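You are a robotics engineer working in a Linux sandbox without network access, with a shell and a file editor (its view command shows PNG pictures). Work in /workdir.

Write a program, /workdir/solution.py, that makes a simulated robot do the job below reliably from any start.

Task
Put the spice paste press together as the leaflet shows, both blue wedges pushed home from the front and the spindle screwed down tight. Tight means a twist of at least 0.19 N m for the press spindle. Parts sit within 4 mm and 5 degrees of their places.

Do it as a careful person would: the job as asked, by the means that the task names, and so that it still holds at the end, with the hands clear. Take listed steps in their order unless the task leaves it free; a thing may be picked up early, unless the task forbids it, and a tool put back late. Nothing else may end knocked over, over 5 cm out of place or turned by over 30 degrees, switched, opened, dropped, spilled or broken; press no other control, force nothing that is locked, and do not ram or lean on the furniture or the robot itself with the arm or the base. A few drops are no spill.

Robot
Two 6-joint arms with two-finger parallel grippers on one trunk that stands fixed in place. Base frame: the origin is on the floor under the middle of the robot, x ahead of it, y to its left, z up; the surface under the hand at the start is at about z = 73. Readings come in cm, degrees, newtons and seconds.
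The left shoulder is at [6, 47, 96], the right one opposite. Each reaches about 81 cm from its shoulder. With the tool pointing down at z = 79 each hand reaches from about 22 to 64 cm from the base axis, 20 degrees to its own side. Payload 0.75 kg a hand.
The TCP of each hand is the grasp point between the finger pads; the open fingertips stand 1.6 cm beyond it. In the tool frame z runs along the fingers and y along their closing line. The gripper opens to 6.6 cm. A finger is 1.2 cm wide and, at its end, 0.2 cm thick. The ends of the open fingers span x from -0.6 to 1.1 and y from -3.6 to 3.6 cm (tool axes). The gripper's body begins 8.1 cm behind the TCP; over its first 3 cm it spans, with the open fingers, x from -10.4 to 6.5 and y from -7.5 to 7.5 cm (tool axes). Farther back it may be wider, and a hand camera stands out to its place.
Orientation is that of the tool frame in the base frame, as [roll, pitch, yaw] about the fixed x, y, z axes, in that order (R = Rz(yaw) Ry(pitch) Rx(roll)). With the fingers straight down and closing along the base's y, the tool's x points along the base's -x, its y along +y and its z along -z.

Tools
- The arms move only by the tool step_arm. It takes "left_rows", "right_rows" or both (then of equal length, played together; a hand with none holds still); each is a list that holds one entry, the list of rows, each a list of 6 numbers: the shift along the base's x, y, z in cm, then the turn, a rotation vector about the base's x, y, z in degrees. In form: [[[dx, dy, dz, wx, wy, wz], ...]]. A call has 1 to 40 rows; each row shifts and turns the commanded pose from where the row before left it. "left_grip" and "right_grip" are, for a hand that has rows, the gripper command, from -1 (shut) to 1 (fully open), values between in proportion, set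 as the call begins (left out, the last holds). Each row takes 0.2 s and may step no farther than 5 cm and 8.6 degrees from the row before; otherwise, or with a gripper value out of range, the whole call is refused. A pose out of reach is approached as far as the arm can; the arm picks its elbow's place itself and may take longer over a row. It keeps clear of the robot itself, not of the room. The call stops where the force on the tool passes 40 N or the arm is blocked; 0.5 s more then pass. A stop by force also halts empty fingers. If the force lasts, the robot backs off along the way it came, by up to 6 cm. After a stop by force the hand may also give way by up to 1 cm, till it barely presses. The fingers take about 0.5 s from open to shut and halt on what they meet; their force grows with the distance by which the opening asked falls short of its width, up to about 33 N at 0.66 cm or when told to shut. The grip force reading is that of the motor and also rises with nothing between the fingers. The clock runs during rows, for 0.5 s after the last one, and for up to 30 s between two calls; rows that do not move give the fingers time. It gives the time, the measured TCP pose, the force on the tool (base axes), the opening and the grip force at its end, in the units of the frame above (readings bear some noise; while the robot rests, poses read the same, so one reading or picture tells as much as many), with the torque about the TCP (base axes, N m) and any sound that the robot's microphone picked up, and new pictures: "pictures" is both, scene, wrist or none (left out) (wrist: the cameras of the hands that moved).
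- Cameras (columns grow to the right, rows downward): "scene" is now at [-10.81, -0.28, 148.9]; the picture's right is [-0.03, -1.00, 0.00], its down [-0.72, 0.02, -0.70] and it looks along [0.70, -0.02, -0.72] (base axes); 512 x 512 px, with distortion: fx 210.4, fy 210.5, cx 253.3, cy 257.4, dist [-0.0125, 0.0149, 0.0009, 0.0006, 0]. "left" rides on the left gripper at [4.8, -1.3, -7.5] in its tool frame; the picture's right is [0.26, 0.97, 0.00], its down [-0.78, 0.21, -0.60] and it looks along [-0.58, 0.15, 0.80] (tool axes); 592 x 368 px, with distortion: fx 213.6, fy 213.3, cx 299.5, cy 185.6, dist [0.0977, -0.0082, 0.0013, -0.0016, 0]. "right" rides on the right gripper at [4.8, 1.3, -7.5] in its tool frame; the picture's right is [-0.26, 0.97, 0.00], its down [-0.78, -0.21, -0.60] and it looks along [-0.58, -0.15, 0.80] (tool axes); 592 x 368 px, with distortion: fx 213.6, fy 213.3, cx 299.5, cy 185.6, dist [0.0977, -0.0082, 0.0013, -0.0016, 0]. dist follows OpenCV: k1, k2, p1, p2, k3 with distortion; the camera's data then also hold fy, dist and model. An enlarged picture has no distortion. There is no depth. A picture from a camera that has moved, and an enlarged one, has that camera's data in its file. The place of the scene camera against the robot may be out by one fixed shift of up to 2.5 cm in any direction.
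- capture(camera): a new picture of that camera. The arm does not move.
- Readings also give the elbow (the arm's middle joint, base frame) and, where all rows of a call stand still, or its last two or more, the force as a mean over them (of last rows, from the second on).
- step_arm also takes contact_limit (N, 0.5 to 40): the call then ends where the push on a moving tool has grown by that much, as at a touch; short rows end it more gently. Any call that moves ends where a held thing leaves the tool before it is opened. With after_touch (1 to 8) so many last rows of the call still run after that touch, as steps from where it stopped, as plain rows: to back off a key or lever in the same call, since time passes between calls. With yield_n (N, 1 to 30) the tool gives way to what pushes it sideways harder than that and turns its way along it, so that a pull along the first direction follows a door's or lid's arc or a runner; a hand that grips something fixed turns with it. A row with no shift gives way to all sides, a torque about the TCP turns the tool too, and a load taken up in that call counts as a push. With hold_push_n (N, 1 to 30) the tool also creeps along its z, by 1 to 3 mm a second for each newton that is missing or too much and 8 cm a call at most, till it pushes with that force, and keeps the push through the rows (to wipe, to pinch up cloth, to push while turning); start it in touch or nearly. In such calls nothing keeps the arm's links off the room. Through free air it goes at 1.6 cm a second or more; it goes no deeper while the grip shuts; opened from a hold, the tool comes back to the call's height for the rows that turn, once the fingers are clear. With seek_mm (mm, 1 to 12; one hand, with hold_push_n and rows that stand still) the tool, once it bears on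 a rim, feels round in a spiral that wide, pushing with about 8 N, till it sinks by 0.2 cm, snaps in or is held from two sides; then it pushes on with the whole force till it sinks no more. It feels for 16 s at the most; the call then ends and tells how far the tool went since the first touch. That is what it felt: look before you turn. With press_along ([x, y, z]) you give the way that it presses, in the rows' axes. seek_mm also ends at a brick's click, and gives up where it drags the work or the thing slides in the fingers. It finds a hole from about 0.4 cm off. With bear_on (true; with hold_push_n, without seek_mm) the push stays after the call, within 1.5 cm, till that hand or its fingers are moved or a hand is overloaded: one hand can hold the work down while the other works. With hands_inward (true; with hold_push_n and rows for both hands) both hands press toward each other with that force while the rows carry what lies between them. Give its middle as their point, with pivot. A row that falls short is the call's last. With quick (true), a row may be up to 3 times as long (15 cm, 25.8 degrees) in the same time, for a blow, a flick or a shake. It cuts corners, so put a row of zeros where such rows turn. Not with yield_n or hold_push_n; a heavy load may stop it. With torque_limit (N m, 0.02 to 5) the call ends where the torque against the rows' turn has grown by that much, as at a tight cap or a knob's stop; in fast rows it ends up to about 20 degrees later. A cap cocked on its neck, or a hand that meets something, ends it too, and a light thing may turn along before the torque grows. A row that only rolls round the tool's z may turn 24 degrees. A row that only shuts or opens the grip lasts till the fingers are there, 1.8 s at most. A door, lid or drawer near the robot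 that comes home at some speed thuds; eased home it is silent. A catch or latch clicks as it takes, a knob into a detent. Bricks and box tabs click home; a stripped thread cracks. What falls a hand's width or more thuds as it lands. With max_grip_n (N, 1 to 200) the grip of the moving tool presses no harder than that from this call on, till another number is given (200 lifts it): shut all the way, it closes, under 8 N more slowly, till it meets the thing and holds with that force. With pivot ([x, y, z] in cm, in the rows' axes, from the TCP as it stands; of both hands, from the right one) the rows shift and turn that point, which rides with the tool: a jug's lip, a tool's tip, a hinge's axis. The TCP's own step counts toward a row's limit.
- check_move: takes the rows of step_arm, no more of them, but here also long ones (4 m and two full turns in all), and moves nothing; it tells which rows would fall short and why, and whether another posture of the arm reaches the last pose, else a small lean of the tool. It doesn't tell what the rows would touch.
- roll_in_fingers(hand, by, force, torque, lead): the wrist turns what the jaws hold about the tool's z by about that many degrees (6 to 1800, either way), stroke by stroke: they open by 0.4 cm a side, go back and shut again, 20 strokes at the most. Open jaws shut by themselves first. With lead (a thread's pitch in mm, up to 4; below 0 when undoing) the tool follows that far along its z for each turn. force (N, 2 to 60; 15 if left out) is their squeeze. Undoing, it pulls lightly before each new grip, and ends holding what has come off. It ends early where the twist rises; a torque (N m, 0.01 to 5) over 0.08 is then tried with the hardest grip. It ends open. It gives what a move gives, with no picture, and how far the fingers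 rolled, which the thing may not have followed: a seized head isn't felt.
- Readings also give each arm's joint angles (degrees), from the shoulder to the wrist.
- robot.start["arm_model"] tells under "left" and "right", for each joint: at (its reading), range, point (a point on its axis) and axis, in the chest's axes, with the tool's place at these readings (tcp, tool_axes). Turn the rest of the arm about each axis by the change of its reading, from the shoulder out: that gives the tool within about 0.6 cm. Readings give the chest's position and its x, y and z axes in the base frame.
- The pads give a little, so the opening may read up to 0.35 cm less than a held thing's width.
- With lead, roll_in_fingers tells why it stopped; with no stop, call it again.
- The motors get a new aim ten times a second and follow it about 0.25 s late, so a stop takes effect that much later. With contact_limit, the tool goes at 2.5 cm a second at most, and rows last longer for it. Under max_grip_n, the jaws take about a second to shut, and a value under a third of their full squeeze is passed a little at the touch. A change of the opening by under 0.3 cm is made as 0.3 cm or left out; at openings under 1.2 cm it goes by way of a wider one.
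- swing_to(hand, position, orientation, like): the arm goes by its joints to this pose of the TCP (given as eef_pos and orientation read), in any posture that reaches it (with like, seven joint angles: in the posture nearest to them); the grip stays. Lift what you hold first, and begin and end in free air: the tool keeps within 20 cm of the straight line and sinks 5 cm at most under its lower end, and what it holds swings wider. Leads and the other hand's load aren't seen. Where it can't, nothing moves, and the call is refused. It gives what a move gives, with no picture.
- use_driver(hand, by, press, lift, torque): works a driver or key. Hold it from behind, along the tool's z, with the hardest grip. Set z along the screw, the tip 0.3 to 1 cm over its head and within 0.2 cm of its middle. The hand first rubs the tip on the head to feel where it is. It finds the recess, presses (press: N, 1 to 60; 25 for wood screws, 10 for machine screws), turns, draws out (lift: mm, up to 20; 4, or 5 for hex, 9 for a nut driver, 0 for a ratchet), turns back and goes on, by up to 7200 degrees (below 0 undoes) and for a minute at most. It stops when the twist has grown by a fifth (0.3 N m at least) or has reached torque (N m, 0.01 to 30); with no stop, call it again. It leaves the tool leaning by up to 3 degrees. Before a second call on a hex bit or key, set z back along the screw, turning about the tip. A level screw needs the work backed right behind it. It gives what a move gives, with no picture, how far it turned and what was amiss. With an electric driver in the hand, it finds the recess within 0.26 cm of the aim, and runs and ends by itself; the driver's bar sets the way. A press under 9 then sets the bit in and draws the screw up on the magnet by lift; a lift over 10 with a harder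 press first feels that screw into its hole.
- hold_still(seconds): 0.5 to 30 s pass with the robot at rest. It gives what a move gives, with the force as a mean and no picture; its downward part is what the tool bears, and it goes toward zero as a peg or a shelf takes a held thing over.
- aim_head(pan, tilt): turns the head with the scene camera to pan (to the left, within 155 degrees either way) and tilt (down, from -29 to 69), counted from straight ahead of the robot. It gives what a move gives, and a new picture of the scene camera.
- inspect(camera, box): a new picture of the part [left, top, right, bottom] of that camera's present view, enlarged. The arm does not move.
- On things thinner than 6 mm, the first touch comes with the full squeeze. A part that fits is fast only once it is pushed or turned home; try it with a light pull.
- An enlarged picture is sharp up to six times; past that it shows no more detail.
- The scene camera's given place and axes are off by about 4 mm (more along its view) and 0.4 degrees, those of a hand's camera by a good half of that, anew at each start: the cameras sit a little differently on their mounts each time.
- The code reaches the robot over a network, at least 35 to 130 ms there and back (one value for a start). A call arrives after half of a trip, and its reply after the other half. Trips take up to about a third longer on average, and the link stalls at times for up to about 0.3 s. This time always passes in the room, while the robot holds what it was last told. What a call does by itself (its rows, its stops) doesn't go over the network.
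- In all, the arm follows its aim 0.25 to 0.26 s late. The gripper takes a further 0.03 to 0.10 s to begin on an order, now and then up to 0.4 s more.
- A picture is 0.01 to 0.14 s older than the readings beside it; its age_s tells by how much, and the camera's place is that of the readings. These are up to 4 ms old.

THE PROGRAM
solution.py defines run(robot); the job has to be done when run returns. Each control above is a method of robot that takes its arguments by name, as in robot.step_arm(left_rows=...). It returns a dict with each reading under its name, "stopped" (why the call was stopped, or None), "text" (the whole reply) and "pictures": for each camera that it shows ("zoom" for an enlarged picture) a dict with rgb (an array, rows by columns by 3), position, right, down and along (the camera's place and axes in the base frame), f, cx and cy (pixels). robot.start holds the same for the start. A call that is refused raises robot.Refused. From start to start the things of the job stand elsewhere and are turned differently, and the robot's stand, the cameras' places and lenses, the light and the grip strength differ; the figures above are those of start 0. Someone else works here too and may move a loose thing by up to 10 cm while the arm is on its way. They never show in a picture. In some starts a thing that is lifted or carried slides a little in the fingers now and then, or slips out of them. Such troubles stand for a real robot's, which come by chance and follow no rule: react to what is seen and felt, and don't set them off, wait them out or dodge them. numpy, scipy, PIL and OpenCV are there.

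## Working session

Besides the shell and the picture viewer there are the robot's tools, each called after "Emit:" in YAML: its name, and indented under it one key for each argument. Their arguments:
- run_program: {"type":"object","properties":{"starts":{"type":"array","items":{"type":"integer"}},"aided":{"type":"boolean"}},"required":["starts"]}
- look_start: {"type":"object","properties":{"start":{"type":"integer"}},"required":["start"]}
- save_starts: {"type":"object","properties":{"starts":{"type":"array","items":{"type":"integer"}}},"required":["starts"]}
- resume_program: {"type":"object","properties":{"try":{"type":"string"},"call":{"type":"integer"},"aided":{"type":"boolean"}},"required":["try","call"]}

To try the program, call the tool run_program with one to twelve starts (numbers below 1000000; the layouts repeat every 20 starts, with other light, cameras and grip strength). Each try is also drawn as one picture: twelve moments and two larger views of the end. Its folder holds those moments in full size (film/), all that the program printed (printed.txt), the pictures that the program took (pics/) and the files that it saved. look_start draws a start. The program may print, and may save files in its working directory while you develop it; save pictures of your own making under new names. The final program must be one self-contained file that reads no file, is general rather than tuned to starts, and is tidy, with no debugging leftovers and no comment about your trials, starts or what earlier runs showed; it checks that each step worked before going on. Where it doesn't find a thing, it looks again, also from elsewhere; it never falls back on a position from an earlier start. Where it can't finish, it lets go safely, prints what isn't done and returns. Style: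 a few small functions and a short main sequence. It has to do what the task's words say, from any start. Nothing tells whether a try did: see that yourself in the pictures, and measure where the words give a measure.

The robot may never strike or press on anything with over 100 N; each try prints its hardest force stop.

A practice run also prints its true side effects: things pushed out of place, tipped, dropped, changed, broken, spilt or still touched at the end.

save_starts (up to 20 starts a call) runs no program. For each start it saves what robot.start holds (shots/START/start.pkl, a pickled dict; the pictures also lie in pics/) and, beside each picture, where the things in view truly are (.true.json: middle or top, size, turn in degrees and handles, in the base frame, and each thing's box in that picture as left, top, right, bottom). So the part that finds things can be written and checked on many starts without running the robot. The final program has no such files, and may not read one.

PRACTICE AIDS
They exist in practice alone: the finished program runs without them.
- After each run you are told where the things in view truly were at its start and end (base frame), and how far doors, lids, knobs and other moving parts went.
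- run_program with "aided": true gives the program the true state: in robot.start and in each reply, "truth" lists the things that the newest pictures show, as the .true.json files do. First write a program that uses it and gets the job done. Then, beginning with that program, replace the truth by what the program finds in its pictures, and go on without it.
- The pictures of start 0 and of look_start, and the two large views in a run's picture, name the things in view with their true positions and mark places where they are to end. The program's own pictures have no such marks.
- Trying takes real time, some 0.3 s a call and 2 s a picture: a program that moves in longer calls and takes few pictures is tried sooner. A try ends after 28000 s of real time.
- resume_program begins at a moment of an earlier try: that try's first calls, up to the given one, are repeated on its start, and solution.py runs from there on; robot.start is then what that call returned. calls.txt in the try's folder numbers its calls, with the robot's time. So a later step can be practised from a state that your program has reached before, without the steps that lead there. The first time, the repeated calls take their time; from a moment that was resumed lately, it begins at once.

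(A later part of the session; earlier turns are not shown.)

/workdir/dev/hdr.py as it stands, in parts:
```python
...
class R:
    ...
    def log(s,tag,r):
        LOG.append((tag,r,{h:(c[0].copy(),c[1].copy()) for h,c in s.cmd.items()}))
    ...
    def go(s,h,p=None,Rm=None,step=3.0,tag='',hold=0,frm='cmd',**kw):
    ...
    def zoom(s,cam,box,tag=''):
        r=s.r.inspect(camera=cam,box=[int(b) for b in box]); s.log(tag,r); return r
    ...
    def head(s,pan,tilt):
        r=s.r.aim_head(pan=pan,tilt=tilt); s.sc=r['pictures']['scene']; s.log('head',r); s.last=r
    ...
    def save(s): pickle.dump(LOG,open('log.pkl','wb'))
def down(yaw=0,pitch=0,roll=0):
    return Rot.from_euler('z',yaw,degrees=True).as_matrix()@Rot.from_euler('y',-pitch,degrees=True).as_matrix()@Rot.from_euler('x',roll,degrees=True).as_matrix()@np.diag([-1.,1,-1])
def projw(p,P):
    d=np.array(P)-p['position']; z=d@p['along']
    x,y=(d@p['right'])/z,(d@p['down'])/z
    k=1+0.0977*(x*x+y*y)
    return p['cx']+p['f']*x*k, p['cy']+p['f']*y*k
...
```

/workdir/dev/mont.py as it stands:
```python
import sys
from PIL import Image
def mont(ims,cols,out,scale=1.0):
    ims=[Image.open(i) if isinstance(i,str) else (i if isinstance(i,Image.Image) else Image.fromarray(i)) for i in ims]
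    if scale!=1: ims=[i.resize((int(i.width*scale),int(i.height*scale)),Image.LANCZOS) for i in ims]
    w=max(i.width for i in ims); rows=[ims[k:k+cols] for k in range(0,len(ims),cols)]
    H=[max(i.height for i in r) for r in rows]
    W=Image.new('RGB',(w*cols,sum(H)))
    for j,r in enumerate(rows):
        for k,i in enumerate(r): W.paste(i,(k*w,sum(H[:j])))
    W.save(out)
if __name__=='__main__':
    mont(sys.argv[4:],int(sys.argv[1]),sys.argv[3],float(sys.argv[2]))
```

```bash
cd /workdir; cat > /tmp/k.py <<'EOF'
import pickle,numpy as np
from scipy.spatial.transform import Rotation as Rot
np.set_printoptions(precision=3,suppress=True)
for s in (0,8):
  d=pickle.load(open(f'shots/{s}/start.pkl','rb'))
  for h in ('left','right'):
    m=d['arm_model'][h]
    T=np.eye(4); pts=[];axs=[]
    for j in range(7):
        a=np.array(m['axis'][j]);p=np.array(m['point'][j])
        pts.append(T[:3,:3]@p+T[:3,3]);axs.append(T[:3,:3]@a)
        R=Rot.from_rotvec(a*np.radians(0-m['at'][j])).as_matrix()
        E=np.eye(4);E[:3,:3]=R;E[:3,3]=p-R@p
        T=T@E
    print(h);print(np.c_[pts,axs]);print(T[:3,:3]@m['tcp']+T[:3,3]);print(T[:3,:3]@np.array(m['tool_axes']).T)
EOF
python3 /tmp/k.py | head -28
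```

```text
left
[[ 6.    47.    -4.8    0.     0.    -1.   ]
 [ 6.    47.     0.    -0.     1.     0.   ]
 [ 6.    47.     0.     0.     0.     0.   ]
 [11.956 47.    29.998 -0.     1.     0.   ]
 [11.951 47.003 49.999 -0.    -0.    -1.   ]
 [11.953 47.    60.003 -0.     1.    -0.   ]
 [11.961 46.997 70.474 -0.    -0.    -1.   ]]
[11.95  46.998 79.975]
[[ 1.     0.001 -0.001]
 [-0.001  1.     0.   ]
 [ 0.001 -0.     1.   ]]
right
[[  6.    -47.     -4.81    0.      0.      1.   ]
 [  6.    -47.      0.     -0.      1.      0.   ]
 [  6.    -47.      0.      0.      0.      0.   ]
 [ 11.953 -47.004  30.001  -0.      1.      0.   ]
 [ 11.956 -46.996  50.     -0.      0.      1.   ]
 [ 11.953 -46.999  59.999  -0.      1.      0.   ]
 [ 11.946 -47.002  70.47   -0.     -0.      1.   ]]
[ 11.938 -47.009  79.971]
[[ 1.    -0.001 -0.001]
 [ 0.001  1.    -0.   ]
 [ 0.001  0.     1.   ]]
left
[[ 6.    47.    -4.81   0.     0.    -1.   ]
 [ 6.    47.     0.    -0.     1.     0.   ]
 [ 6.    47.     0.     0.     0.     0.   ]
```

```bash
cd /workdir; cat >> dev/hdr.py <<'EOF'
LIM=np.array([[-175,175],[-104,70],[2,178],[-175,175],[-105,126],[-175,175.]])
def rz(a): return Rot.from_euler('z',a,degrees=True).as_matrix()
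def ry(a): return Rot.from_euler('y',a,degrees=True).as_matrix()
def SH(h): return np.array([6,47. if h=='left' else -47.,96])
def fk(h,q):
    R1=rz(q[0])@ry(q[1]); R2=R1@ry(q[2]); R3=R2@rz(q[3])@ry(q[4])@rz(q[5])
    return SH(h)+R1@[5.955,0,30]+R2@[0,0,30]+R3@[0,0,19.97],R3
def ik(h,p,Rm):
    w=np.array(p)-19.97*Rm[:,2]-SH(h); d=np.linalg.norm(w); L1=np.hypot(5.955,30); off=np.degrees(np.arctan2(5.955,30))
    c=(d*d-L1*L1-900)/(2*L1*30)
    if abs(c)>1: return None
    e=np.arccos(c); q1=np.degrees(np.arctan2(w[1],w[0]))
    q2=np.degrees(np.arctan2(np.hypot(w[0],w[1]),w[2])-np.arctan2(30*np.sin(e),L1+30*np.cos(e)))-off
    q3=np.degrees(e)+off
    a=Rot.from_matrix((rz(q1)@ry(q2+q3)).T@Rm).as_euler('ZYZ',degrees=True)
    return np.array([q1,q2,q3,*a])
def joints(r,h):
    q=np.delete(np.array(r[h+'_joint angles']),2); s=-1 if h=='left' else 1
    return q*[s,1,1,s,1,s]
def goj(a,h,p,Rm,tag='',hold=0,**kw):
    q0=ik(h,*a.cmd[h]); q1=ik(h,p,Rm); assert q1 is not None and (q1>LIM[:,0]).all() and (q1<LIM[:,1]).all(),q1
    n=2
    while True:
        P=[fk(h,q0+(q1-q0)*t) for t in np.linspace(0,1,n+1)]
        rows=[list(b[0]-c[0])+list(Rot.from_matrix(b[1]@c[1].T).as_rotvec(degrees=True)) for c,b in zip(P,P[1:])]
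        r=np.array(rows)
        if np.linalg.norm(r[:,:3],axis=1).max()<4 and np.linalg.norm(r[:,3:],axis=1).max()<8: break
        n+=1
    if 'grip' in kw: kw[h+'_grip']=kw.pop('grip')
    a.last=a.r.step_arm(**{h+'_rows':[rows+[[0]*6]*hold]},**kw)
    a.cmd[h]=(np.array(p,float),Rm); a.log(tag,a.last)
    if 'out of reach' in a.last['text'] or a.last['stopped']: print(tag,'TROUBLE',a.last['text'].split('\n')[:2],a.last['stopped'])
    return a.last
def look(a,h,P,yaw,pitch,D,zooms,tag):
    P=np.array(P,float); sy=-1.3 if h=='left' else 1.3
    best=None
    dirc=down(yaw,pitch)[:,2]
    for roll in range(-180,180,15):
        Rm=down(yaw,pitch)@rz(roll)@ry(6)
        tcp=P-dirc*D-Rm@np.array([4.8,sy,-7.5])
        q=ik(h,tcp,Rm)
        if q is None or (q<LIM[:,0]+5).any() or (q>LIM[:,1]-5).any() or q[2]<25 or q[4]<15 or abs(q[3])>130: continue
        low=min((tcp+Rm@c)[2] for c in np.array([[0,3.6,1.6],[0,-3.6,1.6],[-10.4,2,-8],[-10.4,-2,-8],[6.5,0,-8],[0,7.5,-8],[0,-7.5,-8]]))
        if low<79: continue
        if best is None or abs(roll)<best[0]: best=(abs(roll),tcp,Rm)
    if best is None: print(tag,'no pose'); return
    _,tcp,Rm=best
    p0,R0=a.cmd[h]
    def up(p,Rr):
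        for dz in (12,9,6,3,0):
            u=p+[0,0,dz]+(SH(h)-p)*[1,1,0]*dz/100
            q=ik(h,u,Rr)
            if q is not None and q[2]>20 and q[4]>8: return u
        return p
    goj(a,h,up(p0,R0),R0); goj(a,h,up(tcp,Rm),Rm)
    r=goj(a,h,tcp,Rm,tag=tag,pictures='wrist',hold=5)
    p=r['pictures'][h]
    for Q,hw in zooms:
        u,v=projw(p,P if Q is None else Q); hh=hw*368/592
        u=np.clip(u,hw,592-hw); v=np.clip(v,hh,368-hh)
        a.zoom(h,[u-hw,v-hh,u+hw,v+hh],tag+'_z')
EOF
cat dev/hdr.py > solution.py; cat >> solution.py <<'EOF'
def run(robot):
    a=R(robot)
    a.go('right',[25,-45,105],down())
    a.head(0,46)
    L='left'
    look(a,L,[64.2,37.5,76],0,15,22,[(None,120)],'frame_top')
    look(a,L,[64.2,33,76],-50,45,17,[(None,130),([64.2,30.5,77],60)],'frame_obl')
    look(a,L,[54.5,37.5,76],-50,50,20,[(None,110),(None,50)],'ldiv')
    look(a,L,[48.8,37.5,75.5],50,50,19,[(None,90)],'sdiv')
    look(a,L,[51.9,25,74.7],0,0,16,[([51.9,22.4,74.7],80)],'wedge_top')
    look(a,L,[51.9,25,74.7],-85,55,20,[(None,60)],'wedge_side')
    look(a,L,[64.5,22,79],0,25,16,[(None,70)],'spin_top')
    look(a,L,[64.5,22,79],-80,70,22,[(None,60)],'spin_side')
    look(a,L,[52,12,86],0,60,17,[(None,70)],'post_front')
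    look(a,L,[52,12,86],-90,60,17,[(None,70)],'post_side')
    look(a,L,[48,7,75.5],-10,35,19,[(None,90)],'cleat')
    goj(a,L,[40,17,100],down())
    goj(a,L,[25,45,105],down())
    L='right'
    look(a,L,[49.3,-16.4,76],0,5,17,[(None,80)],'blk_top')
    look(a,L,[49.3,-16.4,76],-10,55,18,[(None,80)],'blk_front')
    look(a,L,[49.3,-38.6,76],90,55,18,[(None,80)],'blk_side')
    look(a,L,[58,-27.5,76],0,5,22,[([58,-18,76],70),([58,-27.5,76],60)],'beam_top')
    look(a,L,[66.5,-27.5,75],0,25,20,[([66.5,-18,75],80),([66.5,-27.5,75],60)],'plate_top')
    look(a,L,[62,-38,75],80,55,19,[(None,110)],'plate_side')
    look(a,L,[48,-3,75.5],0,40,20,[(None,140)],'cleat2')
    a.save()
EOF
```

```text
(no output)
```

Emit:
run_program:
  starts: [12]

```text
start 12: the program ran to its end; ended at 141 s after 80 calls; force stops 0; side effects: none; picture: runs/008_start12/film.png
truly, at the start (base frame, cm): paste press base middle [52.0, 2.0, 80.7], turned -90.0 degrees; mould frame middle [64.2, 37.5, 75.5], turned -90.0 degrees; long divider middle [54.5, 37.5, 75.5], turned -90.0 degrees; short divider middle [48.8, 37.5, 75.5], turned -90.0 degrees; red press block middle [49.3, -16.4, 76.1], turned 0.0 degrees; red press block middle [49.3, -31.2, 76.1], turned 0.0 degrees; black press block middle [49.3, -23.8, 76.1], turned 0.0 degrees; black press block middle [49.3, -38.6, 76.1], turned 0.0 degrees; pressure plate middle [66.5, -27.5, 74.9], turned -90.0 degrees; press beam middle [58.0, -27.5, 74.9], turned -90.0 degrees; locking wedge middle [51.9, 25.0, 74.7], turned -90.0 degrees; locking wedge middle [51.9, 19.8, 74.7], turned -90.0 degrees; press spindle middle [64.5, 22.0, 77.9], turned -90.0 degrees; parts board middle [58.0, 31.5, 75.4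], turned -90.0 degrees; parts board middle [58.0, -27.5, 73.4], turned -90.0 degrees
truly, at the end (base frame, cm): paste press base middle [52.0, 2.0, 80.7], turned -90.0 degrees; mould frame middle [64.2, 37.5, 75.5], turned -90.0 degrees; long divider middle [54.5, 37.5, 75.5], turned -90.0 degrees; short divider middle [48.8, 37.5, 75.5], turned -90.0 degrees; red press block middle [49.3, -16.4, 76.1], turned 0.0 degrees; red press block middle [49.3, -31.2, 76.1], turned 0.0 degrees; black press block middle [49.3, -23.8, 76.1], turned 0.0 degrees; black press block middle [49.3, -38.6, 76.1], turned 0.0 degrees; pressure plate middle [66.5, -27.5, 74.9], turned -90.0 degrees; press beam middle [58.0, -27.5, 74.9], turned -90.0 degrees; locking wedge middle [51.9, 25.0, 74.7], turned -90.0 degrees; locking wedge middle [51.9, 19.8, 74.7], turned -90.0 degrees; press spindle middle [64.5, 22.0, 77.9], turned -90.0 degrees; parts board middle [58.0, -27.5, 73.4], turned -90.0 degrees; parts board middle [58.0, 31.5, 75.4], turned -90.0 degrees
truly, parts that move: second towel arm turns from 0 (shut) to 122 (open) degrees: 77 at the start, 75.9 to 77 on the way, 76.3 at the end
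 right cmd [ 25. -45. 105.] err [0.28 0.14 0.74] rot [ 0.6 -0.1  0. ] F [6.9, 1.0, 3.9] w 6.6
```

```bash
cd /workdir; python3 -c "
import pickle,sys
sys.path.insert(0,'dev')
from mont import mont
L=pickle.load(open('runs/008_start12/log.pkl','rb'))
ims=[(t,r['pictures']['zoom']['rgb']) for t,r,c in L if t.endswith('_z')]
print([t for t,i in ims])
mont([i for t,i in ims[:13]],3,'/tmp/a.png')
mont([i for t,i in ims[13:]],3,'/tmp/b.png')
"
```

```text
['frame_top_z', 'frame_obl_z', 'frame_obl_z', 'ldiv_z', 'ldiv_z', 'sdiv_z', 'wedge_top_z', 'wedge_side_z', 'spin_top_z', 'spin_side_z', 'post_front_z', 'post_side_z', 'cleat_z', 'blk_top_z', 'blk_front_z', 'blk_side_z', 'beam_top_z', 'beam_top_z', 'plate_top_z', 'plate_top_z', 'plate_side_z', 'cleat2_z']
```

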